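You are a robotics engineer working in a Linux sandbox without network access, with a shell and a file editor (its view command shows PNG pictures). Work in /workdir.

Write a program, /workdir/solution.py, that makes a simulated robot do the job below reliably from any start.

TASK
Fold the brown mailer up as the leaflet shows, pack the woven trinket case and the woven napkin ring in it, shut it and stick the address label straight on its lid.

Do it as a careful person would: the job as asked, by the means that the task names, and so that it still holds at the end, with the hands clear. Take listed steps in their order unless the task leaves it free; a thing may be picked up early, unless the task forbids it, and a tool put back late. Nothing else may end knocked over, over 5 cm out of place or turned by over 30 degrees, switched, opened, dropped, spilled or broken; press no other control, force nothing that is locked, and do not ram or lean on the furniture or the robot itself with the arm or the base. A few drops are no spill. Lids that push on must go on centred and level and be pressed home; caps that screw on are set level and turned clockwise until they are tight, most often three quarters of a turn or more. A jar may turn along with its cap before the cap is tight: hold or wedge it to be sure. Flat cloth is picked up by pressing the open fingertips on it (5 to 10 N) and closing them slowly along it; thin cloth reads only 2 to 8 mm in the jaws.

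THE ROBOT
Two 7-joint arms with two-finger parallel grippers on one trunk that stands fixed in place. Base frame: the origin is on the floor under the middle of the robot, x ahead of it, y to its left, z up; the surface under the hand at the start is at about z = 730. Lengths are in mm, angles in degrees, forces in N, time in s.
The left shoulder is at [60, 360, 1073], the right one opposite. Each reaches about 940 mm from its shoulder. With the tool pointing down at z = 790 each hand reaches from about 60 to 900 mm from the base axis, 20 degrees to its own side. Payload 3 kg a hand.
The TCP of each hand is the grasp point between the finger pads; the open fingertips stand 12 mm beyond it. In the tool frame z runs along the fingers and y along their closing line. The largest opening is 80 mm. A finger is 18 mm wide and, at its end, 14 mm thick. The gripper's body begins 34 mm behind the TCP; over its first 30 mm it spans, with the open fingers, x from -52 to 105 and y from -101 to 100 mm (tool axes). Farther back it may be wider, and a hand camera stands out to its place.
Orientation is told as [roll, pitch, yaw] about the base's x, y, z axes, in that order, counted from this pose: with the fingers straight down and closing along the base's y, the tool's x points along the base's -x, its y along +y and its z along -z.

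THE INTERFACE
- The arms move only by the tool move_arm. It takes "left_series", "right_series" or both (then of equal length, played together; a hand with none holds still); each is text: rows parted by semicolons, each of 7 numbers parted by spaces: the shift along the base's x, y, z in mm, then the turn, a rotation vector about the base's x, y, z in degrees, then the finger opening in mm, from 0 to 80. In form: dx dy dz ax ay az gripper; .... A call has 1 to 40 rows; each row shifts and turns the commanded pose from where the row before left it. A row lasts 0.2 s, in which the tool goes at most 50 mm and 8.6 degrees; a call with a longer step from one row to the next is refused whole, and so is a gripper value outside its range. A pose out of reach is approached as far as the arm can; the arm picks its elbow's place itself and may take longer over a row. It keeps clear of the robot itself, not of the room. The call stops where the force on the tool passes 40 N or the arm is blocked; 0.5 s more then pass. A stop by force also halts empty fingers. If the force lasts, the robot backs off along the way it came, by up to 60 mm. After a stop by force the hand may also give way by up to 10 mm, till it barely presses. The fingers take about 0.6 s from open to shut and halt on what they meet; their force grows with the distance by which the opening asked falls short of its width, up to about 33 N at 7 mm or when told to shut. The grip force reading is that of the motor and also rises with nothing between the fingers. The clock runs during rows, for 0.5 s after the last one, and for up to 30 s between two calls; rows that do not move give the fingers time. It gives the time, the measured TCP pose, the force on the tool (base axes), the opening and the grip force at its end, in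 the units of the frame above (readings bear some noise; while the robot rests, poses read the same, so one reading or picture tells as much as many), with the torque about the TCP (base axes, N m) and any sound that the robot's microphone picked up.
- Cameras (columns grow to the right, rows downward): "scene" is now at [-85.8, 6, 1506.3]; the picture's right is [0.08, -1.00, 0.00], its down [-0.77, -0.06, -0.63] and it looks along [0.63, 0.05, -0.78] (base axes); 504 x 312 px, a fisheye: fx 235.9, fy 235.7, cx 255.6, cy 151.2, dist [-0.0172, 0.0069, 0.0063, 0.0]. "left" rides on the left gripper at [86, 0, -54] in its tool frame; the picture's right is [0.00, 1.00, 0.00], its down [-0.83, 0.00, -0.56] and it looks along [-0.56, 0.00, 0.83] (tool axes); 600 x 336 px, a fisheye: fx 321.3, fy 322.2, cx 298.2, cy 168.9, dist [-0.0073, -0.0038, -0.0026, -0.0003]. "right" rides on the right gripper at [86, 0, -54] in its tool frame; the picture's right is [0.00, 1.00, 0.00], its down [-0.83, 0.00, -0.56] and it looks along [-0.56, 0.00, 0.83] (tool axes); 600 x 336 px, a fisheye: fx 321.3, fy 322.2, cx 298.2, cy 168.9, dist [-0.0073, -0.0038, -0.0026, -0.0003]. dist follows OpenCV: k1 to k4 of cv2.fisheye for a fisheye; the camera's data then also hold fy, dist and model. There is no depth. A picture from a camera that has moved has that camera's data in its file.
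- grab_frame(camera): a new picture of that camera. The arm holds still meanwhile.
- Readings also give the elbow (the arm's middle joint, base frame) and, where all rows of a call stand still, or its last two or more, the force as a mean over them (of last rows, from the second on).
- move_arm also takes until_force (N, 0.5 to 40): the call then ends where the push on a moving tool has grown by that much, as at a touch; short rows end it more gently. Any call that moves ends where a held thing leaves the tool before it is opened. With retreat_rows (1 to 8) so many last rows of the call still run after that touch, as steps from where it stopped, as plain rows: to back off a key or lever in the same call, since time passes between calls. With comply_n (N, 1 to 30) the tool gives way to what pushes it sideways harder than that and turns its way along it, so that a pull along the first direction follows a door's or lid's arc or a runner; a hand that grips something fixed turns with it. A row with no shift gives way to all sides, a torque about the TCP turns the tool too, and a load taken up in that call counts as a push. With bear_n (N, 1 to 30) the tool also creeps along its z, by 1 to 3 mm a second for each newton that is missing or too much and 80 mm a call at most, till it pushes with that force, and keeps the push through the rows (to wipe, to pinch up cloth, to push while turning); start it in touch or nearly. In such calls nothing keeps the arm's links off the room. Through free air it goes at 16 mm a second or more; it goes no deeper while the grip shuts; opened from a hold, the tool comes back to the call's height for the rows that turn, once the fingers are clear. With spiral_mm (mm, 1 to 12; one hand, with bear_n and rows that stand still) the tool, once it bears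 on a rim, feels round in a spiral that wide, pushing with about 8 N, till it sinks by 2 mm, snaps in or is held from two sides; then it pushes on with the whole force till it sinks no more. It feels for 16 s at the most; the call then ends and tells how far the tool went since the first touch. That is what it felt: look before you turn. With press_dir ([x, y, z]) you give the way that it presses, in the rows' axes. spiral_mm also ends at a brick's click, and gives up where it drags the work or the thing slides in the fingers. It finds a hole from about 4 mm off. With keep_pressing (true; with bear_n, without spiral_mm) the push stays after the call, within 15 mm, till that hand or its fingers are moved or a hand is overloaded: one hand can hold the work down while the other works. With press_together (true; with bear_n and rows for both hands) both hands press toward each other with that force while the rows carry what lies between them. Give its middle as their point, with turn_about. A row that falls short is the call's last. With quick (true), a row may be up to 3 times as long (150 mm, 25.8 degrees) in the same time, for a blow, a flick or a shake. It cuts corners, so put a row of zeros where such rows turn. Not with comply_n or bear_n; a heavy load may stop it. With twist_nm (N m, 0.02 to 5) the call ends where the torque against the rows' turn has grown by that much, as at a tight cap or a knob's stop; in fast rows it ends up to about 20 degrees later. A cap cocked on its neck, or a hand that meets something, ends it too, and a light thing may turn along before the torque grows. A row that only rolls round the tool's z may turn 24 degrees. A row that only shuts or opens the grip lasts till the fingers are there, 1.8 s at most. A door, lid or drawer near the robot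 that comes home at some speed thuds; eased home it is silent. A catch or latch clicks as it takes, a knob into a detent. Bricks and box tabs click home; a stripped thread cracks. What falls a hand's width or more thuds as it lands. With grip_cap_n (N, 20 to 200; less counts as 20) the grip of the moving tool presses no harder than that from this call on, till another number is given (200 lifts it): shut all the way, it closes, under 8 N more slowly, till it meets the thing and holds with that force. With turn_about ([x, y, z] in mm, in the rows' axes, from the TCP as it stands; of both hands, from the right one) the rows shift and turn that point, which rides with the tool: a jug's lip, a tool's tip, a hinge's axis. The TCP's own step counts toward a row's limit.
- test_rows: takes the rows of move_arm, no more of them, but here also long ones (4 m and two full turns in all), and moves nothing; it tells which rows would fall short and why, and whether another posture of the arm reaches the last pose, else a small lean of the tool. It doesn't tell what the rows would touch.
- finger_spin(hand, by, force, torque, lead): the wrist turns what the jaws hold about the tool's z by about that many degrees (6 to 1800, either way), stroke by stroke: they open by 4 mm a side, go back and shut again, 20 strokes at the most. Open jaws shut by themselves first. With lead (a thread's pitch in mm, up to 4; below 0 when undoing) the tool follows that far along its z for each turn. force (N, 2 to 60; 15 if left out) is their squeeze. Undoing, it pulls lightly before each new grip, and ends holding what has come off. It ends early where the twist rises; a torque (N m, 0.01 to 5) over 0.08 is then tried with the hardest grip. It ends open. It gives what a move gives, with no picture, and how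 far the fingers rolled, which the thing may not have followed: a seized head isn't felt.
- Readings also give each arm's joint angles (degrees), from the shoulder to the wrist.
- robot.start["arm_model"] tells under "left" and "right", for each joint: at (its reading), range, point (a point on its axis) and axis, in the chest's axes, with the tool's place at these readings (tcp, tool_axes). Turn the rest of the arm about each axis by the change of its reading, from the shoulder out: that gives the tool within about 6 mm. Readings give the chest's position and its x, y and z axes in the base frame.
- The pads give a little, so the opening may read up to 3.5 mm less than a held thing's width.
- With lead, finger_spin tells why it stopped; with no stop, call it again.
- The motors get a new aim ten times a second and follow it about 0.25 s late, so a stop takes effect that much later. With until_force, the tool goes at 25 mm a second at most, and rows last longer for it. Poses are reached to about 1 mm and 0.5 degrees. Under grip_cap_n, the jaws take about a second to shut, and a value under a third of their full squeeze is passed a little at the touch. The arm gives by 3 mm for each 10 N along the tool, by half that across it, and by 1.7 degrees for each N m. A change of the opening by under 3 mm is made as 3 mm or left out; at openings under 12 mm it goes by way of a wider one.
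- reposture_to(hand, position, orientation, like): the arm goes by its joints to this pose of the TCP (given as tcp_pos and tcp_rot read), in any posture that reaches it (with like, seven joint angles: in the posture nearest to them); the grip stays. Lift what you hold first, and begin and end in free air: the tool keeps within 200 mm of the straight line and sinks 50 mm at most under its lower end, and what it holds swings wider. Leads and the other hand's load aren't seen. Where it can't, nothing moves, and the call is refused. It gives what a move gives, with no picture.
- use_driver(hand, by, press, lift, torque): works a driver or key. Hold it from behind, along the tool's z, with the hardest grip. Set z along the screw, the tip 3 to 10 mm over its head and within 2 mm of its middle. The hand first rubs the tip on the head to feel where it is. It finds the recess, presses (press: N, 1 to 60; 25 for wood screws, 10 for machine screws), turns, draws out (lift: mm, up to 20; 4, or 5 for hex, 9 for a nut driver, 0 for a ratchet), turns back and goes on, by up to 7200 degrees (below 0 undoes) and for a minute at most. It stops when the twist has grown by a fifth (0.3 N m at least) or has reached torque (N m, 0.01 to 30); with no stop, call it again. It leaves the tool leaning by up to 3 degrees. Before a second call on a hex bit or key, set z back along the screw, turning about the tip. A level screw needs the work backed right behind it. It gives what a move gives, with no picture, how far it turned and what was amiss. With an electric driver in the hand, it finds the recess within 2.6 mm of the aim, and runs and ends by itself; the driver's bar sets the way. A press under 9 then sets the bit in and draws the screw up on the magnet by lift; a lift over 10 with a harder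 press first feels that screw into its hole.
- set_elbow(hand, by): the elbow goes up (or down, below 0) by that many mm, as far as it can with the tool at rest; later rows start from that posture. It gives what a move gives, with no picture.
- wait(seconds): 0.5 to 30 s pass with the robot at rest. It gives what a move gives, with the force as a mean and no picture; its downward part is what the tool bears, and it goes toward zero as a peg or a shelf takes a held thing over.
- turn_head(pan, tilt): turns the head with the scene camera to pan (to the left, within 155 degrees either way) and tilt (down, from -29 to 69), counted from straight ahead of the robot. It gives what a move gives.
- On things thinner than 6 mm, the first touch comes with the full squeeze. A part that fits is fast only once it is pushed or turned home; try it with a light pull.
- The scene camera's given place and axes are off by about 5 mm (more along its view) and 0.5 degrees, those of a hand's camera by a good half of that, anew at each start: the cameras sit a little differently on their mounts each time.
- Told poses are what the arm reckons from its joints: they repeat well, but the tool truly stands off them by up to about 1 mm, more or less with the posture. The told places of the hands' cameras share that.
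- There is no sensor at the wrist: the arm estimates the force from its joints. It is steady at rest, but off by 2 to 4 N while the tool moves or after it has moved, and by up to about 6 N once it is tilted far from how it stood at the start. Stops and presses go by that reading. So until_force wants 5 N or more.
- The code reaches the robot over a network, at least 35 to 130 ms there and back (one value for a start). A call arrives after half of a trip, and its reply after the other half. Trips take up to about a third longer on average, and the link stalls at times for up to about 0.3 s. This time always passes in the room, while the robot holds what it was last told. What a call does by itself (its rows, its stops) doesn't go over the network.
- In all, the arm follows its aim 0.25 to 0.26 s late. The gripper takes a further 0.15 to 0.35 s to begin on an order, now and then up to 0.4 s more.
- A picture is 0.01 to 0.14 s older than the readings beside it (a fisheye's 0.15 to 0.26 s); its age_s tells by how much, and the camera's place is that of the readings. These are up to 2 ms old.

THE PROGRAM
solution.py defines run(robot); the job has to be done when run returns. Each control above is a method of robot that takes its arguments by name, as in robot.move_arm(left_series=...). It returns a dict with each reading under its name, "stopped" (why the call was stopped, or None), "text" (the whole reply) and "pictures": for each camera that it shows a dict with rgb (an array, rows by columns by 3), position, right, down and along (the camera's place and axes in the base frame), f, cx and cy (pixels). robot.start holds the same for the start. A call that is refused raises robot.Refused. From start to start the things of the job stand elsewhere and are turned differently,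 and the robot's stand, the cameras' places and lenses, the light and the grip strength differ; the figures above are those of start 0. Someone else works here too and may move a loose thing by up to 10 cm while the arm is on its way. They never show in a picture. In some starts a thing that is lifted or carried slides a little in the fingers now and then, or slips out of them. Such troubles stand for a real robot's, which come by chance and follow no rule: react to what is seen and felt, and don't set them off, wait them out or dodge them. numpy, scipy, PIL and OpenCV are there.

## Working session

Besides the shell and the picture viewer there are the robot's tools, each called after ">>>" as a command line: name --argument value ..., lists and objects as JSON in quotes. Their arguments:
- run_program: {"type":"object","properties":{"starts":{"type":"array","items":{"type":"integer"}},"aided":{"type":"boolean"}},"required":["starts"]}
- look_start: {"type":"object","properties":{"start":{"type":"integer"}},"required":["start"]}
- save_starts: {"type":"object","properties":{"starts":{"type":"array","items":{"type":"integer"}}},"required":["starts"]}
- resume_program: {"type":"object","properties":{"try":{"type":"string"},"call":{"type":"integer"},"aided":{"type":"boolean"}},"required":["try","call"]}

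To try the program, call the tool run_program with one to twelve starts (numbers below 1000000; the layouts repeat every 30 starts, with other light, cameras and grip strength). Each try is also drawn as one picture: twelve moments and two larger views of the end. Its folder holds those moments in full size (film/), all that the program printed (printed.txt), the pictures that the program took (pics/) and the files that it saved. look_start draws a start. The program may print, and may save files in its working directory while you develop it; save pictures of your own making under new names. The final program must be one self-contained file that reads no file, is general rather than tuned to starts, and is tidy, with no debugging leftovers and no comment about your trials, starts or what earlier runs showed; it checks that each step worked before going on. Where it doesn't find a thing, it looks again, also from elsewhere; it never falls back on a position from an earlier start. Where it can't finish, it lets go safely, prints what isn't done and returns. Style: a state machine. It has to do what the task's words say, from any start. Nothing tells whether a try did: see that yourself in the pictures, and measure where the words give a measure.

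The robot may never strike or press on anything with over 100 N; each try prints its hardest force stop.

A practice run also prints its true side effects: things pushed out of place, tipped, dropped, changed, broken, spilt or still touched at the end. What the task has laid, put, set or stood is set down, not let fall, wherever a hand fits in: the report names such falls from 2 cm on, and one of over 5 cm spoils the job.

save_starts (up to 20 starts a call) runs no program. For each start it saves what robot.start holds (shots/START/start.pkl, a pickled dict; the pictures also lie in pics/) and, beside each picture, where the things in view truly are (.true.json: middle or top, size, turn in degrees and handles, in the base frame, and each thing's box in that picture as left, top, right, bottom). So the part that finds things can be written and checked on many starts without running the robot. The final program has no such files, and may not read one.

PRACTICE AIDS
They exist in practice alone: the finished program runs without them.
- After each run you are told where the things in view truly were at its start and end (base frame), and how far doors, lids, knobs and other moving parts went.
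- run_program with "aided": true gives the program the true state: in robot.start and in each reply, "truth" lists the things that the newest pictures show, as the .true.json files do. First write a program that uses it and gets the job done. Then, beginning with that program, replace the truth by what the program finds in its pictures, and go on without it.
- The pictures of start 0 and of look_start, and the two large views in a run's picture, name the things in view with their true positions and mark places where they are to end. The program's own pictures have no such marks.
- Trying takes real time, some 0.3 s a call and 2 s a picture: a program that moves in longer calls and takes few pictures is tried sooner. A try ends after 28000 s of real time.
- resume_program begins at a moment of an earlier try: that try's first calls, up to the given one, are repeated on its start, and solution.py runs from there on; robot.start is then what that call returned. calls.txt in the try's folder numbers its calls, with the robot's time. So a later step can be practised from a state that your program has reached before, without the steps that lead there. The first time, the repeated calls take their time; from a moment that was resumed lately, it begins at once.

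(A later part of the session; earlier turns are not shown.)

```bash
cd /workdir/fin; cat p1.py p3.py
```

```text
"""Fold the mailer, pack the trinket case and the napkin ring, shut it and label it.

Places are mostly told in the mailer's own frame: the origin lies on the table under the
middle of its floor, u runs to its right, v toward its lid and w upward. Units are mm,
degrees and N. A side is +1 for the mailer's right and -1 for its left.
"""
import contextlib
import itertools
import math
import re
from collections import Counter, namedtuple

import cv2
import numpy as np
from scipy import ndimage, optimize
from scipy.spatial.transform import Rotation

LEFT, RIGHT = "left", "right"
HAND = {-1: LEFT, 1: RIGHT}
TABLE = 730.0
SQUARE = -90.0          # yaw of a frame whose v points straight away from the robot
U, V, W = np.eye(3)


class Trouble(Exception):
    """A step did not work out."""


# ---------------------------------------------------------------- geometry

def vec(*values):
    return np.array(values, float)


def sin(degrees):
    return math.sin(math.radians(degrees))


def cos(degrees):
    return math.cos(math.radians(degrees))


def wrap(degrees):
    return (degrees + 180) % 360 - 180


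def rot(axis, degrees):
    axis = np.asarray(axis, float)
    return Rotation.from_rotvec(axis / np.linalg.norm(axis) * degrees, degrees=True).as_matrix()


def grid(*axes):
    return np.array(list(itertools.product(*axes)), float)


class Frame:
    """A place and a turn on the table top."""

    def __init__(self, x, y, yaw):
        self.x, self.y, self.yaw = float(x), float(y), wrap(float(yaw))
        self.origin = vec(x, y, TABLE)
        self.axes = np.array([[cos(yaw), -sin(yaw), 0], [sin(yaw), cos(yaw), 0], [0, 0, 1]])

    def to_base(self, points):
        return np.asarray(points, float) @ self.axes.T + self.origin

    def to_local(self, points):
        return (np.asarray(points, float) - self.origin) @ self.axes

    def moved(self, du=0.0, dv=0.0, turn=0.0):
        return Frame(*self.to_base((du, dv, 0))[:2], self.yaw + turn)

    def offset(self, other):
        """The other frame's shift (u, v) and turn as seen from this one."""
        return vec(*self.to_local(other.origin)[:2], wrap(other.yaw - self.yaw))

    def near(self, other, distance, turn):
        offset = self.offset(other)
        return np.hypot(*offset[:2]) <= distance and abs(offset[2]) <= turn


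ROOM = Frame(0, 0, SQUARE)


# ---------------------------------------------------------------- shapes

def rectangle(u0, u1, v0, v1):
    return [(u0, v0), (u1, v0), (u1, v1), (u0, v1)]


def along_outline(corners, spacing):
    """Points along a closed outline, and the outline's direction at each."""
    corners = np.asarray(corners, float)
    points, directions = [], []
    for a, b in zip(corners, np.roll(corners, -1, 0)):
        length = np.linalg.norm(b - a)
        count = max(1, round(length / spacing))
        points += [a + (b - a) * (i + 0.5) / count for i in range(count)]
        directions += [(b - a) / length] * count
    return np.array(points), np.array(directions)


class Shape:
    """Flat faces that make up a thing; only the edges of the firm ones are measured."""

    def __init__(self, firm, loose=()):
        self.faces = []
        for face in [*firm, *loose]:
            face = np.asarray(face, float)
            steps = np.linspace(0, 1, 4, endpoint=False)[None, :, None]
            rim = face[:, None] + (np.roll(face, -1, 0) - face)[:, None] * steps
            self.faces.append(rim.reshape(-1, 3))
        outlines = [along_outline(face, 5) for face in firm]
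        self.points, self.directions = (np.vstack(part) for part in zip(*outlines))


def card(outline, place=lambda points: points):
    """The two faces of a panel of card, from its outline in the flat blank."""
    return [place(np.array([(u, v, w) for u, v in outline], float)) for w in (0, CARD)]


def hinged(point, axis, degrees):
    return lambda points: (points - point) @ rot(axis, degrees).T + point


def block(u, v, w0, w1):
    bottom, top = ([(*corner, w) for corner in rectangle(-u, u, -v, v)] for w in (w0, w1))
    return [bottom, top] + [[bottom[i - 1], bottom[i], top[i], top[i - 1]] for i in range(4)]


def both_sides(outline):
    return [[(side * u, v) for u, v in outline] for side in (1, -1)]


CARD = 2.8
WALL = 57.0
FRONT_HINGE, BACK_HINGE = vec(0, -51.5, 1.4), vec(0, 51.5, 1.4)
FRONT_EDGE = -108.5
SIDE_HINGE = 93.3
LID_V, LID_W, LID_DEPTH = 53.5, 58.4, 99.7
NOOK = vec(137.5, 53, 0)    # the inner corner between an ear and a side flap
EAR = [(90, 54), (137.5, 54), (137.5, 92), (112, 106.5), (90, 107)]
FLAP = [(93.3, -53), (150.3, -53), (150.3, -49), (212.7, -46), (212.7, 46), (150.3, 49),
        (150.3, 53), (93.3, 53)]
WING = [(82, 110), (100, 120), (110, 128), (120, 140), (129, 154), (129, 184), (82, 201)]
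TUCK = [(-77, 208.2), (77, 208.2), (77, 238), (71, 252), (57, 258), (-57, 258), (-71, 252),
        (-77, 238)]
FLOOR = [rectangle(-93.3, 93.3, -51.5, 51.5)]
LID = [rectangle(-82, 82, 108.5, 208.2), TUCK, *both_sides(WING)]
BACK = [rectangle(-90, 90, 51.5, 108.5), *both_sides(EAR)]
FRONT = [[(u, -v) for u, v in outline] for outline in BACK]


def cards(outlines, place=lambda points: points):
    return [face for outline in outlines for face in card(outline, place)]


BLANK = Shape(cards(FLOOR + both_sides(FLAP) + FRONT + BACK + LID))
UPRIGHT_LID = cards(LID, hinged(BACK_HINGE, U, 90))
RAISED = {side: Shape(cards([flap]), block(90, 53, 0, 59) + UPRIGHT_LID)
          for side, flap in zip((1, -1), both_sides(FLAP))}
TRAY = Shape(block(94.7, 52.9, 0, 59), UPRIGHT_LID)
PARCEL = Shape(block(94.7, 52.9, 0, 59))

LABEL_W = 75.0              # the label's height on its feeder
LABEL, STUCK_LABEL = (Shape([[(u, v, w) for u, v in rectangle(-30, 30, -40, 40)]])
                      for w in (LABEL_W, 59))
MAILER_BLOCK = vec(-130, -55, -1), vec(130, 90, 210)
FEEDER = vec(-60, -40, -1), vec(60, 102, 77)    # its corners in the label's frame

# The case is taken across, the ring by its wall: grip is the TCP's distance from the middle,
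# opening and held tell the jaws' width before and in the grip, spot is u in the mailer.
Thing = namedtuple("Thing", "name colour radius height grip opening held spot")
CASE = Thing("trinket case", "red", 28.0, 22.0, 0, 72, (48, 60), -26)
RING = Thing("napkin ring", "green", 25.5, 21.0, 22, 22, (2, 11), 45)
THINGS = (CASE, RING)


# ---------------------------------------------------------------- moving

TIP = 12.3                  # the fingertips lie this far beyond the TCP
TOOL_DOWN = np.diag([-1.0, 1.0, -1.0])
HIGH = 240.0                # the TCP passes over everything at this height

Pose = namedtuple("Pose", "at axes gap", defaults=(None, None, None))   # None keeps what was
Leg = namedtuple("Leg", "poses step turn", defaults=(45, 8))            # mm and degrees a row
STILL = Pose()


def upright(camera=0, lean=0, toward=0):
    """Tool axes with the fingers down; camera and toward (of the lean) are angles from u."""
    x = vec(cos(camera), sin(camera), 0)
    return rot((-sin(toward), cos(toward), 0), lean) @ np.column_stack([x, np.cross(x, W), -W])


def pose(point, axes, gap=None, part=(0, 0, TIP)):
    """The pose that brings a part of the hand (in tool axes) to a point."""
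    return Pose(vec(*point) - axes @ vec(*part), axes, gap)


def shifted(start, *shift):
    return start._replace(at=start.at + shift)


def sided(side, right):
    """A pose of the right hand as it is, or its mirror image for the left hand."""
    flip = vec(side, 1, 1)
    return Pose(None if right.at is None else right.at * flip,
                None if right.axes is None else right.axes * flip[:, None] * (1, side, 1),
                right.gap)


def placed(frame, local):
    """A pose within a frame, told in the base frame."""
    return Pose(None if local.at is None else frame.to_base(local.at),
                None if local.axes is None else frame.axes @ local.axes, local.gap)


def gaps_early(poses):
    """The fingers follow late, so each pose asks for the next one's opening."""
    return [this._replace(gap=after.gap) for this, after in zip(poses, poses[1:] + poses[-1:])]


def dwell(seconds):
    return Leg([STILL] * round(seconds / 0.2))


def turn_between(axes, other):
    return Rotation.from_matrix(other @ axes.T).as_rotvec(degrees=True)


def in_rows(start, leg):
    """The poses of a leg, filled in so that no step from one to the next is too long."""
    rows = []
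    for goal in leg.poses:
        goal = Pose(*(old if new is None else new for old, new in zip(start, goal)))
        shift, turn = goal.at - start.at, turn_between(start.axes, goal.axes)
        steps = max(np.linalg.norm(shift) / leg.step, np.linalg.norm(turn) / leg.turn)
        count = max(1, math.ceil(steps - 1e-6))
        for share in np.arange(1, count + 1) / count:
            turned = Rotation.from_rotvec(turn * share, degrees=True).as_matrix()
            rows.append(Pose(start.at + shift * share, turned @ start.axes, goal.gap))
        start = goal
    return rows


def as_text(start, rows):
    steps = [(*(row.at - before.at), *turn_between(before.axes, row.axes), row.gap)
             for before, row in zip([start] + rows, rows)]
    return "; ".join(" ".join(f"{value:.3f}" for value in step) for step in steps)


def solve_joints(model, goal, seed):
    """Joint angles like seed for a pose in the chest's frame, and their room to the joints' ends."""
    low, high = np.transpose(model["range"])

    def miss(angles):
        at, axes = vec(*model["tcp"]), np.transpose(model["tool_axes"])
        for i in reversed(range(7)):
            turn = rot(model["axis"][i], angles[i] - model["at"][i])
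            at, axes = turn @ (at - model["point"][i]) + model["point"][i], turn @ axes
        cramp = 4 * np.exp(-np.minimum(angles - low, high - angles) / 12)
        return [*(at - goal.at), *5 * turn_between(axes, goal.axes),
                (angles[2] - seed[2]) / 20, *cramp]

    found = optimize.least_squares(miss, np.clip(seed, low + 1, high - 1), bounds=(low, high),
                                   ftol=1e-3, max_nfev=80)
    room = np.minimum(found.x - low, high - found.x).min()
    return found.x, room - np.linalg.norm(found.fun[:6])


class Arms:
    """Moves the hands through poses that are told in self.frame."""

    def __init__(self, robot):
        self.robot = robot
        self.readings = dict(robot.start)
        self.frame = ROOM
        self.clicks = 0
        self.aim = {side: Pose(gap=80) for side in HAND}
        self.resync(*HAND)

    def call(self, control, **arguments):
        try:
            reply = getattr(self.robot, control)(**arguments)
        except self.robot.Refused as refusal:
            raise Trouble(f"{control} was refused: {refusal}") from refusal
        self.readings.update(reply)
        self.clicks += len(re.findall("heard:.*click", reply["text"]))
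        return reply

    def reading(self, side, name):
        return np.array(self.readings[f"{HAND[side]}_{name}"], float)

    def gap(self, side):
        return float(self.reading(side, "finger_gap"))

    def measured(self, side):
        turn = Rotation.from_euler("xyz", self.reading(side, "tcp_rot"), degrees=True)
        return Pose(self.reading(side, "tcp_pos"), turn.as_matrix() @ TOOL_DOWN, self.gap(side))

    def resync(self, *sides):
        """Take the measured poses for the commanded ones."""
        for side in sides:
            self.aim[side] = self.measured(side)._replace(gap=self.aim[side].gap)

    def aimed(self, side):
        at, axes, gap = self.aim[side]
        return Pose(self.frame.to_local(at), self.frame.axes.T @ axes, gap)

    def point(self, side, part=(0, 0, TIP)):
        """Where a part of the hand is measured to be."""
        at, axes, _ = self.measured(side)
        return self.frame.to_local(at + axes @ part)

    def _rows(self, side, leg):
        poses = [placed(self.frame, local) for local in leg.poses]
        return in_rows(self.aim[side], leg._replace(poses=poses))

    def move(self, legs, **options):
        """Play a leg for each side given, together. Tells whether a touch ended it."""
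        paths = {side: self._rows(side, leg) for side, leg in legs.items()}
        while any(paths.values()):
            count = min(40, max(map(len, paths.values())))
            series = {}
            for side, path in paths.items():
                path += [(path or [self.aim[side]])[-1]] * (count - len(path))
                series[f"{HAND[side]}_series"] = as_text(self.aim[side], path[:count])
                self.aim[side] = path[count - 1]
            reply = self.call("move_arm", **series, **options)
            stopped = reply["stopped"] or ""
            missed = re.search(r"out of reach.*short by ([\d.]+) mm and ([\d.]+)", reply["text"])
            if stopped or missed:
                self.resync(*paths)
            if "as was asked" in stopped:
                return True
            if "left the tool" in stopped:
                count = int(re.search(r"stopped in row (\d+)", reply["text"]).group(1)) - 1
            elif stopped or (missed and max(map(float, missed.groups())) > 4):
                raise Trouble(stopped or missed.group(0))
            paths = {side: in_rows(self.aim[side], Leg(path[count:], 49, 8.5))
                     for side, path in paths.items()}
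        return False

    def go(self, side, *poses, step=45, **options):
        return self.move({side: Leg(poses, step)}, **options)

    def shift(self, side, *shift, step=45):
        self.go(side, shifted(self.aimed(side), *shift), step=step)

    def play(self, side, legs, **options):
        """Play the legs of a motion that is written for the right hand."""
        for leg in legs:
            poses = [sided(side, right) for right in leg.poses]
            self.move({side: leg._replace(poses=poses)}, **options)

    def feel_down(self, side, height, step=4):
        """Lower the fingertips toward a height. Gives theirs if they touch on the way."""
        goal = shifted(self.aimed(side), 0, 0, height - self.point(side)[2])
        return self.point(side)[2] if self.go(side, goal, step=step, until_force=7) else None

    def bear(self, side, force, seconds, **options):
        """Press along the fingers. Leave the press by let_up."""
        self.move({side: dwell(seconds)}, bear_n=force, **options)
        self.resync(side)

    def let_up(self, side, *shift):
        self.shift(side, *shift, step=8)
        self.resync(side)

    def reaches(self, side, poses):
        rows = self._rows(side, Leg(poses))
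        reply = self.call("test_rows", **{f"{HAND[side]}_series": as_text(self.aim[side], rows)})
        return "fall short" not in reply["text"]

    def route(self, side, goal, height=HIGH):
        """Poses up to a height, across and down. The wrist turns by way of its middle."""
        start = self.aimed(side)
        height = max(height, goal.at[2])
        first = vec(*start.at[:2], max(height, start.at[2]))
        last = vec(*goal.at[:2], height)
        middle = self.frame.axes.T @ ROOM.axes @ sided(side, Pose(axes=upright())).axes
        turns = [turn_between(middle, axes) for axes in (start.axes, goal.axes)]
        across = [Pose(first + (last - first) * share,
                       Rotation.from_rotvec(turns[0] + (turns[1] - turns[0]) * share,
                                            degrees=True).as_matrix() @ middle, goal.gap)
                  for share in (0.5, 1)]
        return [Pose(first), *across, goal]

    def travel(self, goals, height=HIGH, twist=10):
        self.move({side: Leg(self.route(side, goal, height)) for side, goal in goals.items()})
        for side in goals:
            self.untwist(side, twist)

    def joints_for(self, side, local, seed):
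        at, axes, _ = placed(self.frame, local)
        chest = np.array(self.readings["chest axes"])
        goal = Pose(chest @ (at - self.readings["chest position"]), chest @ axes)
        return solve_joints(self.robot.start["arm_model"][HAND[side]], goal, seed)

    def reposture(self, side, local, angles):
        at, axes, _ = placed(self.frame, local)
        turn = Rotation.from_matrix(axes @ TOOL_DOWN).as_euler("xyz", degrees=True)
        self.call("reposture_to", hand=HAND[side], position=at.tolist(),
                  orientation=turn.tolist(), like=angles.tolist())
        self.resync(side)

    def untwist(self, side, twist):
        """In free air, undo what the joints have drifted; twist swings the elbow outward."""
        now, here = self.reading(side, "joint angles"), self.aimed(side)
        seed = vec(now[0] + now[2] - twist, 15, twist, 135, 0, 40, now[4] + now[6])
        goal, room = self.joints_for(side, here, seed)
        steps = math.ceil((abs(goal - now).max() - 12) / 50) if room > 0 else 0
        with contextlib.suppress(Trouble):
            for angles in np.linspace(now, goal, steps + 1)[1:]:
                self.reposture(side, here, angles)

    def rest(self, *sides):
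        """Take hands out of the way."""
        frame, self.frame = self.frame, ROOM
        try:
            self.travel({side: sided(side, Pose(vec(440, 520, 290), upright(), 80))
                         for side in sides})
        finally:
            self.frame = frame
```

```bash
cd /workdir/fin; cat p2.py p4.py
```

```text
# ---------------------------------------------------------------- seeing

GOOD_FIT, GOOD_LABEL = 0.55, 0.7    # the share of a shape's edges that must be seen


class Shot:
    """A fisheye picture. Its colours are told relative to those of the table top."""

    def __init__(self, camera, picture, mount=None):
        self.camera = camera
        self.mount = np.zeros(6) if mount is None else mount
        self.position = vec(*picture["position"])
        self.axes = np.column_stack([picture["right"], picture["down"], picture["along"]])
        self.focal = vec(picture["f"], picture.get("fy", picture["f"]))
        self.centre = vec(picture["cx"], picture["cy"])
        self.distortion = [*picture.get("dist", (0, 0, 0, 0))][::-1] + [1]
        rgb = np.asarray(picture["rgb"], np.float32)
        self.rgb = rgb / self._table_colour(rgb)

    def _table_colour(self, rgb):
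        spots = grid(range(300, 800, 8), range(-480, 480, 8), [TABLE])
        colours = sample(rgb, self.project(spots))
        colours = colours[colours[:, 2] > 0]
        if len(colours) < 50:
            colours = rgb.reshape(-1, 3)
        bright = np.median(colours[colours[:, 2] >= np.percentile(colours[:, 2], 80)], 0)
        r, g, b = (colours / bright).T
        return np.median(colours[(abs(r - b) < 0.1 * (r + b)) & (g > 0.55)], 0).astype(np.float32)

    def project(self, points, mount=None):
        """Pixels of points in the base frame; mount corrects the camera's told pose."""
        mount = self.mount if mount is None else mount
        local = (np.asarray(points, float) - self.position) @ self.axes - mount[:3]
        local = local @ Rotation.from_rotvec(mount[3:], degrees=True).as_matrix()
        radius = np.hypot(local[..., 0], local[..., 1]) + 1e-9
        angle = np.minimum(np.arctan2(radius, local[..., 2]), 1.4)
        scale = angle * np.polyval(self.distortion, angle ** 2) / radius
        return self.centre + self.focal * local[..., :2] * scale[..., None]

    def in_view(self, pixels, margin=0):
        size = vec(*self.rgb.shape[1::-1]) - 1
        return ((pixels >= margin) & (pixels <= size - margin)).all(-1)

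    def top_view(self, xs, ys, height):
        """The picture laid out on a level plane (rows along x), and that plane's points."""
        x, y = np.meshgrid(xs, ys, indexing="ij")
        points = np.dstack([x, y, np.full(x.shape, TABLE + height)])
        return sample(self.rgb, self.project(points), outside=1.0), points

    def silhouette(self, shape, frame, zoom=1):
        rows, columns = self.rgb.shape[:2]
        mask = np.zeros((rows * zoom, columns * zoom), np.uint8)
        for face in shape.faces:
            outline = self.project(frame.to_base(face)) * zoom
            cv2.fillPoly(mask, [np.round(outline * 16).astype(np.int32)], 1, shift=4)
        return mask


def sample(image, pixels, outside=0.0):
    """Values of an image between its pixels."""
    at = np.moveaxis(pixels[..., ::-1], -1, 0)
    if image.ndim == 2:
        return ndimage.map_coordinates(image, at, order=1, cval=outside, output=np.float32)
    return np.stack([sample(image[..., i], pixels, outside) for i in range(3)], -1)


def contrast(a, b):
    return (a - b) / (a + b + 0.02)


def colour_mask(rgb, colour):
    r, g, b = np.moveaxis(cv2.GaussianBlur(rgb, (0, 0), 0.8), -1, 0)
    red = contrast(r, g) > 0.25
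    if colour == "red":
        return red & (r > 0.2)
    if colour == "brown":
        return (contrast(r, b) > 0.11) & (r > 0.2) & (contrast(r, g) > 0.03) & ~red
    return (g < 0.68) & (contrast(2 * g, r + b) > 0.02) & (contrast(r, g) < 0.02)


def brownness(rgb):
    return rgb[..., 0] - rgb[..., 2]


def brightness(rgb):
    return rgb.mean(-1) / 2


def blobs(mask, closing=0):
    """The filled patches of a mask, the largest first."""
    mask = mask.astype(np.uint8)
    if closing:
        disc = cv2.getStructuringElement(cv2.MORPH_ELLIPSE, (2 * closing + 1,) * 2)
        mask = cv2.morphologyEx(mask, cv2.MORPH_CLOSE, disc)
    outlines = cv2.findContours(mask, cv2.RETR_EXTERNAL, cv2.CHAIN_APPROX_NONE)[0]
    for outline in sorted(outlines, key=cv2.contourArea, reverse=True)[:12]:
        yield cv2.drawContours(np.zeros_like(mask), [outline], -1, 1, -1) > 0


def search(shot, shape, guesses):
    """The rough frame of a brown shape: the best that any of the guesses slides into."""
    brown = colour_mask(shot.rgb, "brown")
    distance = np.minimum(ndimage.distance_transform_edt(~brown), shot.focal[0] / 8)
    points = np.vstack(shape.faces)
    points = points[::max(1, len(points) // 150)]

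    def cost(frames):
        pixels = shot.project([frame.to_base(points) for frame in frames])
        seen = shot.in_view(pixels)
        return ((sample(distance, pixels) * seen).sum(1) + 2 * (~seen).sum(1)) / len(points)

    def slide(frame, steps):
        for step in steps:
            for _ in range(8):
                moves = grid(*[(0, -step, step)] * 2, (0, -step / 3, step / 3))
                frames = [frame.moved(*move) for move in moves]
                best = int(np.argmin(cost(frames)))
                frame = frames[best]
                if best == 0:
                    break
        return frame

    frames = [slide(guess, (30, 12)) for guess in guesses]
    frames = [slide(frames[i], (6, 3)) for i in np.argsort(cost(frames))[:3]]
    return frames[int(np.argmin(cost(frames)))]


def read_edges(shot, shape, frame, reach, channel):
    """Where a shape's silhouette truly runs in a picture, within reach (pixels) of the guess."""
    base = frame.to_base(shape.points)
    pixels = shot.project(base)
    tangents = shot.project(base + shape.directions @ frame.axes.T) - pixels
    normals = tangents[:, ::-1] * (1, -1) / (np.linalg.norm(tangents, axis=1)[:, None] + 1e-9)
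    cover = shot.silhouette(shape, frame, zoom=4)
    ahead, behind = (sample(cover, 4 * (pixels + d * normals)) > 0 for d in (0.7, -0.7))
    normals[ahead] *= -1
    keep = (ahead != behind) & shot.in_view(pixels, reach + 3)
    keep &= sample(cover, 4 * (pixels + 4 * normals)) == 0
    pixels, normals = pixels[keep], normals[keep]
    offsets = np.arange(-reach - 3, reach + 3.1, 0.25)
    profiles = sample(channel(shot.rgb), pixels[:, None] + normals[:, None] * offsets[:, None])
    drops = -ndimage.gaussian_filter1d(profiles, 4, order=1, mode="nearest")[:, 12:-12] * 4
    found = offsets[12:-12][drops.argmax(1)]
    sharp = (drops.max(1) > 0.025) & (abs(found) < reach)
    return shape.points[keep], normals, pixels + normals * found[:, None], sharp


def fit(shots, shape, guess, slack=(15, 15, 6), channel=brownness, calibrate=False):
    """Fit a shape's frame to its edges. Gives the frame and the share of edges that agree.

    slack tells how far the guess may be off. With calibrate the shots are of one camera,
    whose mount is fitted too and left in them.
    """
    spread = vec(*slack, *((2, 2, 2, 0.15, 0.15, 0.15) if calibrate else ()))
    state = np.zeros(len(spread))

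    def mount(shot, x):
        return x[3:] if calibrate else shot.mount

    def misses(x):
        frame = guess.moved(*x[:3])
        return np.concatenate([
            ((shot.project(frame.to_base(points), mount(shot, x)) - found) * normals).sum(1)
            for shot, (points, normals, found, _) in zip(shots, readings)])

    for reach in (14, 8, 4, 3):
        readings = [read_edges(shot, shape, guess.moved(*state[:3]), reach, channel)
                    for shot in shots]
        sharp = np.concatenate([reading[3] for reading in readings])
        if sharp.sum() < 12:
            return guess, 0.0
        for _ in range(4):
            miss = misses(state)
            slopes = np.array([(misses(state + d) - miss) / 0.01
                               for d in np.eye(len(state)) * 0.01])
            weighted = slopes * sharp / (1 + (miss / (reach / 4)) ** 2) / 8
            state = state - np.linalg.solve(weighted @ slopes.T + np.diag(spread ** -2),
                                            weighted @ miss + state / spread ** 2)
        for shot in shots:
            shot.mount = mount(shot, state)
    return guess.moved(*state[:3]), float((sharp & (abs(misses(state)) < 1.5)).mean())


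def front_edge(shot, xs, ys, hidden):
    """x of the table's front edge: the farthest clear step down to the darker floor, or None.

    hidden masks the part of the picture that shows the mailer.
    """
    view, points = shot.top_view(xs, ys, 0)
    slopes = ndimage.gaussian_filter1d(view[..., 2], 1.5, axis=0, order=1, mode="nearest")
    hidden = sample(hidden.astype(np.uint8), shot.project(points), outside=1) > 0
    slopes[ndimage.binary_dilation(hidden, iterations=4)] = np.nan
    slope = np.array([np.nanmedian(row) if np.isfinite(row).sum() > 15 else 0 for row in slopes])
    peaks = (slope == ndimage.maximum_filter1d(slope, 7)) & (slope > max(0.012, slope.max() / 2))
    return float(xs[peaks].max()) if peaks.any() else None


def left_end(shot, edge):
    """y of the table's left end, which shows as a faint straight step."""
    ys = np.arange(400, 780, 4.0)
    view, _ = shot.top_view(np.arange(edge + 120, edge + 430, 4.0), ys, 0)
    slopes = ndimage.gaussian_filter1d(view.mean(-1), 1.5, order=1, mode="nearest")
    return float(ys[abs(np.median(slopes, 0)).argmax()])


def find_thing(shot, thing, xs, ys, base=0.0):
    """(x, y) of a round thing of its colour and size within the given ranges, or None."""
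    view, points = shot.top_view(xs, ys, base + thing.height / 2)
    cell = xs[1] - xs[0]
    for blob in blobs(colour_mask(view, thing.colour), closing=round(5 / cell)):
        hull = cv2.convexHull(points[blob][:, :2].astype(np.float32))
        width, length = sorted(cv2.minAreaRect(hull)[1])
        if 1.3 < width / thing.radius < 2.7 and length / thing.radius < 3.8:
            moments = cv2.moments(hull)
            return vec(moments["m10"], moments["m01"]) / moments["m00"]
    return None


def find_label(shot, xs, ys):
    """The label's frame (v from its free end into the feeder): white with dark on three sides."""
    view, points = shot.top_view(xs, ys, LABEL_W)
    light = np.clip((view[..., 1] - 0.55) / 0.3, 0, 1).astype(np.float32)
    reach = np.arange(-120, 121, xs[1] - xs[0])
    offsets = grid(reach, reach, [0])
    best, found = 0.72, None
    for yaw in range(0, 360, 6):
        u, v, _ = (offsets @ Frame(0, 0, yaw).axes).T
        label = (abs(u) < 30) & (abs(v) < 40)
        rim = (abs(u) < 56) & (v > -14) & (v < 66) & ~label
        top = (abs(u) < 56) & (v >= 66) & (v < 98)
        kernel = label / label.sum() - 0.7 * rim / rim.sum() - 0.3 * top / top.sum()
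        scores = cv2.filter2D(light, -1, kernel.reshape(len(reach), -1).astype(np.float32))
        at = np.unravel_index(scores.argmax(), scores.shape)
        if scores[at] > best:
            best, found = scores[at], Frame(*points[at][:2], yaw)
    return found


def fit_label(shot, xs, ys):
    rough = find_label(shot, xs, ys)
    if rough is None:
        return None
    frame, quality = fit([shot], LABEL, rough, channel=brightness)
    return frame if quality >= GOOD_LABEL else None


def brown_share(shot, points, shape, frame):
    """How many of the points look brown, of those that the shape does not account for."""
    pixels = shot.project(frame.to_base(points))
    cover = ndimage.binary_dilation(shot.silhouette(shape, frame), iterations=3)
    pixels = pixels[sample(cover.astype(np.uint8), pixels, outside=1) == 0]
    if len(pixels) == 0:
        return 0.0
    return float((sample(colour_mask(shot.rgb, "brown").astype(np.uint8), pixels) > 0.5).mean())


def find_leaflet(shot, edge, mailer):
    """(x of its foot, y of its middle), from the brown drawings on it; None if unseen."""
    view, points = shot.top_view(np.arange(edge + 330, edge + 560, 4.0),
                                 np.arange(-500, 500, 4.0), 0)
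    on_mailer = ndimage.binary_dilation(shot.silhouette(BLANK, mailer), iterations=5)
    on_mailer = sample(on_mailer.astype(np.uint8), shot.project(points)) > 0
    drawn = colour_mask(view, "brown") & ~on_mailer
    drawn = points[ndimage.binary_opening(drawn, iterations=2)]
    if len(drawn) < 100:
        return None
    return np.percentile(drawn[:, 0], 2) - 35, np.percentile(drawn[:, 1], (2, 98)).mean()


# ---------------------------------------------------------------- motions
# Written for the right hand in the mailer's frame; the left hand plays their mirror images.

LIFT_U = 68.0               # where along its length the front wall is lifted
LIFT_REACH = 160.4          # from the back hinge to the front edge
PIN_AXES = upright(72, 26, 50)
TUCK_HINGE = vec(10, LID_V, 158)
WING_AXES = rot(W, 3) @ upright(0, 58)
LABEL_SPOT = vec(25, 3.7)
ASIDE = pose((260, 20, 190), upright(0, 15))
OVER_TRAY = Pose(vec(0, -20, 240), upright(-90), 80)
OVER_PARCEL = Pose(vec(0, -30, 200), upright(-90), 80)
OVER_LABEL = Pose(vec(60, 0, 215), upright(), 40)
OVER_FLAP = pose((200, -10, 180), upright(0, -8), 80)

# Pointing away from the robot takes a posture with the wrist turned over.
PEELING_POSTURES = vec(-15, 15, 25, 150, -130, 45, 55), vec(-100, 75, 55, 148, -140, 12, -45)
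LAYING_POSTURE = vec(15, 45, 40, 118, -110, 58, 42)


def nook_pose(frame, corner, stance, slack, height):
    """Shut fingertips in an inner corner of the blank, told in the room's frame.

    stance is the camera's way and a lean away from it; leaning, only one edge comes down.
    """
    camera, lean = stance
    half_width = 3 if lean else 9
    turned = frame.axes.T @ ROOM.axes @ upright(camera)
    half_size = half_width * abs(turned[:, 0]) + 14 * abs(turned[:, 1])
    point = frame.to_base(vec(*corner, 0) * (NOOK + half_size + slack) + height * W)
    low_edge = ROOM.to_local(point) - half_width * upright(camera)[:, 0]
    return pose(low_edge, upright(camera, -lean, camera), 0, (-9, 0, TIP))


def pin_pose(height):
    """A corner of the shut fingertips over the back wall, to pin it to the table."""
    return pose((40, 101, CARD + height), PIN_AXES, 0, (9, 0, TIP))


def raised(angle):
    return vec(0, -cos(angle), sin(angle))


def lift_pose(angle, reach, roll):
    """The near finger against the front edge while the floor swings about the back hinge."""
    axes = upright(0, np.interp(angle, (20, 75), (-8, 8)))
    edge = BACK_HINGE + LIFT_U * U + reach * raised(angle)
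    return pose(edge, rot(U, roll) @ axes, 80, vec(0, 40, TIP) + 0.78 * roll * axes[2])


def swing_pose(angle, roll, depth=27, gap=0):
    """The front wall in the jaws, with the floor at an angle and the wall at roll from plumb."""
    hinge = BACK_HINGE + LIFT_U * U + 103 * raised(angle)
    return pose(hinge + depth * raised(90 - roll), rot(U, roll) @ upright(0, 10), gap)


def stand_floor_up(roll):
    angles = (0, 2, 4, 6, 9, 12, 16, 20, *range(25, 76, 5))
    return [Leg([lift_pose(angle, 158 if angle <= 30 else 159, roll) for angle in angles]),
            Leg([swing_pose(90, 0, gap=80)], 10, 5),
            Leg([Pose(gap=0)])]


def crease_walls():
    """Bend the back crease well over, then lower the floor with the front wall kept plumb."""
    return [Leg([swing_pose(angle, 90 - angle, 26) for angle in (*range(95, 136, 5), 139, 143)]),
            dwell(6),
            Leg([*(swing_pose(angle, 90 - angle) for angle in range(140, 94, -5)),
                 swing_pose(90, 0, 29), swing_pose(82, 8, 30), swing_pose(77, 13),
                 *(swing_pose(angle, angle / 5.5, 25.5) for angle in range(70, -1, -5))])]


def hold_pose(u, w, gap=None, tip=4):
    """The jaws astride the front wall, which they tip outward to make way for the ears."""
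    roll = rot(U, tip)
    return Pose(FRONT_HINGE + roll @ (u, 0, w - 1.4), roll @ upright(0, 10), gap)


def take_front_wall(depth, gap, tip):
    return [Leg([hold_pose(130, 120, gap, tip), hold_pose(80, 95, gap, tip)]),
            Leg([hold_pose(70, depth, gap, tip)], 20),
            Leg([Pose(gap=0)])]


def fold_back_ear():
    """Sweep the ear in with the far finger, then push it well past square and hold it."""
    def sweep(angle, radius=33):
        axes = upright(np.interp(angle, (0, 50, 100), (0, -28, -45)), 36,
                       np.interp(angle, (25, 100), (0, -20)))
        point = (90 + radius * cos(angle), 57.7 - radius * sin(angle), 27)
        return pose(point, axes, 36, (0, -25, TIP))

    def poke(u, v, w=27):
        return pose((u, v, w), upright(-80, 12, -50), 0)

    start = sweep(-30, 42)
    return [Leg([shifted(start, 60, 0, 90), shifted(start, 45, 0, 10)]),
            Leg([start, sweep(-15, 36), *map(sweep, range(0, 91, 15)), sweep(100)], 10),
            Leg([sweep(70), sweep(40), shifted(sweep(40), 45, 0, 10), poke(165, 20, 32)]),
            Leg([poke(140, 20), poke(105, 18)], 12),
            Leg([poke(88, 22), poke(80, 28), poke(75, 34), poke(73, 39)], 6),
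            dwell(6),
            Leg([poke(85, 24), poke(105, 18), poke(150, 18), poke(160, 0, 70)], 20)]


def fold_front_ear():
    def finger(u, v, w=26):
        return pose((u, v, w), upright(0, 20), 80, (0, -47, TIP))

    def sweep(angle):
        return finger(90 + 32 * cos(angle), -51.5 + 32 * sin(angle))

    return [Leg([finger(135, -70, 100), finger(128, -82, 70), finger(124, -82)]),
            Leg([*map(sweep, range(-40, 121, 20)), sweep(127), sweep(134)], 10),
            dwell(5),
            Leg([sweep(100), sweep(80), sweep(60), finger(135, -25, 30)], 15),
            Leg([finger(160, -25, 110)])]


def straighten_back_wall():
    """With the jaws astride the tuck flap, swing the back wall and lid past plumb."""
    def astride(angle, radius, u=50):
        point = BACK_HINGE + (u, radius * cos(angle), radius * sin(angle))
        return pose(point, rot(U, (angle - 90) * 0.6) @ upright(), 76)

    return [Leg([astride(80, 200, 190), astride(72, 235, 150), astride(68, 235)]),
            Leg([astride(68, 174)], 25),
            Leg([astride(angle, 174) for angle in (80, 90, 98, 105)]),
            Leg([astride(85, 174), astride(82, 235), astride(82, 235, 190)])]


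def wedge_pose(u, w):
    """The upper edge of the shut fingertips, in line with the side flap."""
    return pose((u, -15, w), upright(0, 25), 0, (-9, 0, TIP))


def raise_flap():
    arc = ((10, 104), (20, 100), (35, 97), (50, 95), (65, 95), (78, 95), (86, 95))
    return [Leg([wedge_pose(SIDE_HINGE + r * cos(a), 1.4 + r * sin(a)) for a, r in arc], 10),
            Leg([wedge_pose(170, 105), wedge_pose(220, 120)])]


def roll_flap_over():
    """Stand the outer wall up and roll the inner wall over the ears, with the inner finger."""
    def finger(u, w, gap=50):
        return pose((u, -10, w), upright(-90), gap, (0, gap / 2, TIP))

    return [Leg([finger(235, 110), finger(230, 50), finger(205, 50)]),
            Leg([finger(180, 55), finger(160, 70), finger(138, 86), finger(115, 95)], 10),
            Leg([finger(95, 98), finger(75, 92)], 8),
            Leg([finger(60, 80, 70), finger(52, 64, 70)], 8),
            Leg([finger(49, 50, 70), finger(50, 35, 66)], 5),
            Leg([finger(56, 26, 56), finger(66, 22, 38)], 5),
            Leg([finger(76, 20, 22)], 5)]


def clamp_pose(w, gap, u=89.9):
    """The jaws astride a double side wall."""
    return pose((u, -10, w), upright(-90), gap)


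def thing_part(thing):
    """Where a gripped thing's middle is in the tool's axes, level with the fingertips."""
    return vec(0, -thing.grip, TIP)


def grip_pose(thing, point, camera=-90, gap=None):
    return pose(point, upright(camera), gap, thing_part(thing))


def approach_tray(thing, start):
    """A low way for a carried thing to the mailer's left front, and up over its wall."""
    u, v, _ = start.at
    return [Pose(vec(min(u, -250), v, start.at[2])), grip_pose(thing, (-250, -60, 40)),
            grip_pose(thing, (-190, -60, 80))]


def wing_pose(gap, u=58, v=55, w=95):
    """The far finger behind the upright lid, the near one before its wing."""
    return pose((u, v - max(gap, 6) / 2, w), WING_AXES, gap)


def fold_wing():
    def sweep(angle, radius=34):
        point = (82 + radius * cos(angle), LID_V - radius * sin(angle),
                 np.interp(angle, (30, 100), (106, 100)))
        return pose(point, WING_AXES, 40, (0, 27, TIP))

    start = sweep(-32, 40)
    return [Leg([shifted(start, 70, 0, 60)._replace(axes=upright(0, 30)),
                 shifted(start, 50, 0, 10), start]),
            Leg([*map(sweep, range(-15, 106, 15)), sweep(118)], 10),
            Leg([wing_pose(0)] * 5)]


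def leave_wing():
    return [Leg([wing_pose(15, v=58), wing_pose(25, v=62), wing_pose(32, v=62),
                 wing_pose(32, 62, 60), wing_pose(32, 75, 60, 99), wing_pose(32, 110, 60, 105),
                 wing_pose(32, 150, 60, 135)], 15)]


def square_wing():
    """Pull a wing that was long held shut back to square."""
    def hook(u, v, w=108):
        return pose((u, v, w), upright(-45, 45, -45), 50, (0, 25, TIP))

    return [Leg([hook(125, -21, 130), hook(85, -18)]),
            Leg([hook(62, -12), hook(57, 3.5), hook(58, 13.5)], 12),
            Leg([hook(69, 13.5)], 4),
            Leg([hook(67, 1.5), hook(80, -16, 115), hook(160, -26, 150)], 20)]


def lid_pose(angle, roll, gap, depth=0):
    """The far finger on the back of the lid, which is swung forward by angle."""
    point = vec(TUCK_HINGE[0], LID_V, LID_W - depth) + rot(U, angle) @ (0, 1.4, 67.7)
    return pose(point, rot(U, roll) @ upright(), gap, (0, -gap / 2, TIP))


def fold_tuck():
    """Sweep the tuck flap forward and end with it and the lid wedged between the fingers."""
    def finger(angle, radius, roll=0, gap=44, thickness=14):
        point = TUCK_HINGE + rot(U, angle) @ (0, 1.4, radius)
        return pose(point, rot(U, roll) @ upright(), gap, (0, gap / 2 + thickness, TIP))

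    start = finger(-25, 44)
    wedging = ((90, 28, 0, 44), (93, 28, -7, 44), (96, 28, -14, 44), (99, 28, -21, 44),
               (102, 27, -28, 41), (105, 27, -35, 38), (107, 27, -40, 38))
    return [Leg([pose((190, 70, 200), upright(0, 15), 44), shifted(start, 120, 0, 20),
                 shifted(start, 0, 0, 10), start]),
            Leg([finger(angle, 42) for angle in (-10, 0, 10, 20, 30, 45, 60, 75, 90)], 8),
            Leg(gaps_early([finger(*values, 0) for values in wedging])
                + [lid_pose(0, -41, 37)] * 2)]


def lower_lid():
    """Swing the lid down till the tuck flap is inside the front wall, let it go and press."""
    def wedged(angles):
        return [lid_pose(angle, angle - 37, 31) for angle in angles]

    opening = ((31, 31), (27, 35), (23, 38), (18, 42), (14, 46), (10, 50), (6, 54), (3, 58),
               (0, 62), (0, 62))
    return [Leg(gaps_early([lid_pose(0, -41, 37), lid_pose(2, -37, 34), *wedged(range(4, 31, 3))])),
            Leg(wedged((*range(33, 55, 3), *range(56, 69, 2)))),
            Leg(gaps_early([lid_pose(68 + 0.8 * i, *values) for i, values in enumerate(opening)])),
            Leg([lid_pose(angle, 0, 62, 1) for angle in range(76, 91, 2)]),
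            Leg([lid_pose(90, 0, 62, 6)], 2)]


def peel_label(roll, swing):
    """In the label's frame: take its free end by its faces and draw it up off the feeder."""
    def tips(v, w, gap=0):
        return pose((0, v, w), rot(U, roll) @ upright(0, swing), gap)

    return [Leg([tips(20, 190, 40), tips(-40, 100, 40)]),
            Leg([tips(-32, 80, 40), tips(-22, 77, 40)], 10),
            Leg([tips(-22, 77)]),
            Leg([tips(-22, 82), tips(-20, 92), tips(-14, 108)], 4),
            Leg([tips(-5, 125), tips(0, 160)], 8)]


def label_pose(height, swing, chord=60):
    """The label's held end at a height over the lid while its far end touches down."""
    v = LABEL_SPOT[1] + 33 - math.sqrt(chord ** 2 - height ** 2)
    return pose((LABEL_SPOT[0], v, 58 + height), rot(U, 48) @ upright(0, swing), 0)


def lay_label(swing):
    bending = ((40, 60), (33, 59.8), (26, 59.5), (19, 59), (13, 58.4))
    return [Leg([shifted(label_pose(40, swing), 0, 0, 20)]),
            Leg([shifted(label_pose(42, swing), 0, 0, 2)], 8),
            Leg([label_pose(height, swing, chord) for height, chord in bending], 4)]


def release_label(swing):
    """Open only the upper finger, then draw the lower one out from under the glue."""
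    held = label_pose(13, swing, 58.4)
    opening = [Pose(held.at - held.axes[:, 1] * gap / 2, gap=12) for gap in (2, 6, 10, 12, 12)]
    return [Leg(opening),
            Leg([shifted(opening[-1], 0, -6, 1), shifted(opening[-1], 0, -12, 2)], 2),
            Leg([shifted(opening[-1], 0, -30, 4)], 3),
            Leg([shifted(opening[-1], 0, -40, 30), shifted(opening[-1], 170, -10, 110)], 30)]


def presser_pose(v, w):
    """The left hand's fingertips over the label's far end."""
    return pose((LABEL_SPOT[0], v, w), upright(90, 22, 90), 16, (9, 0, TIP))


def dab_label():
    """For the left hand: press the label on, spot by spot, from its far end to its near one."""
    return [pose((LABEL_SPOT[0], LABEL_SPOT[1] + v, w), upright(90), 18)
            for v in (28, 9, -10, -29) for w in (68, 62, 56, 56, 56, 62, 68)]
```

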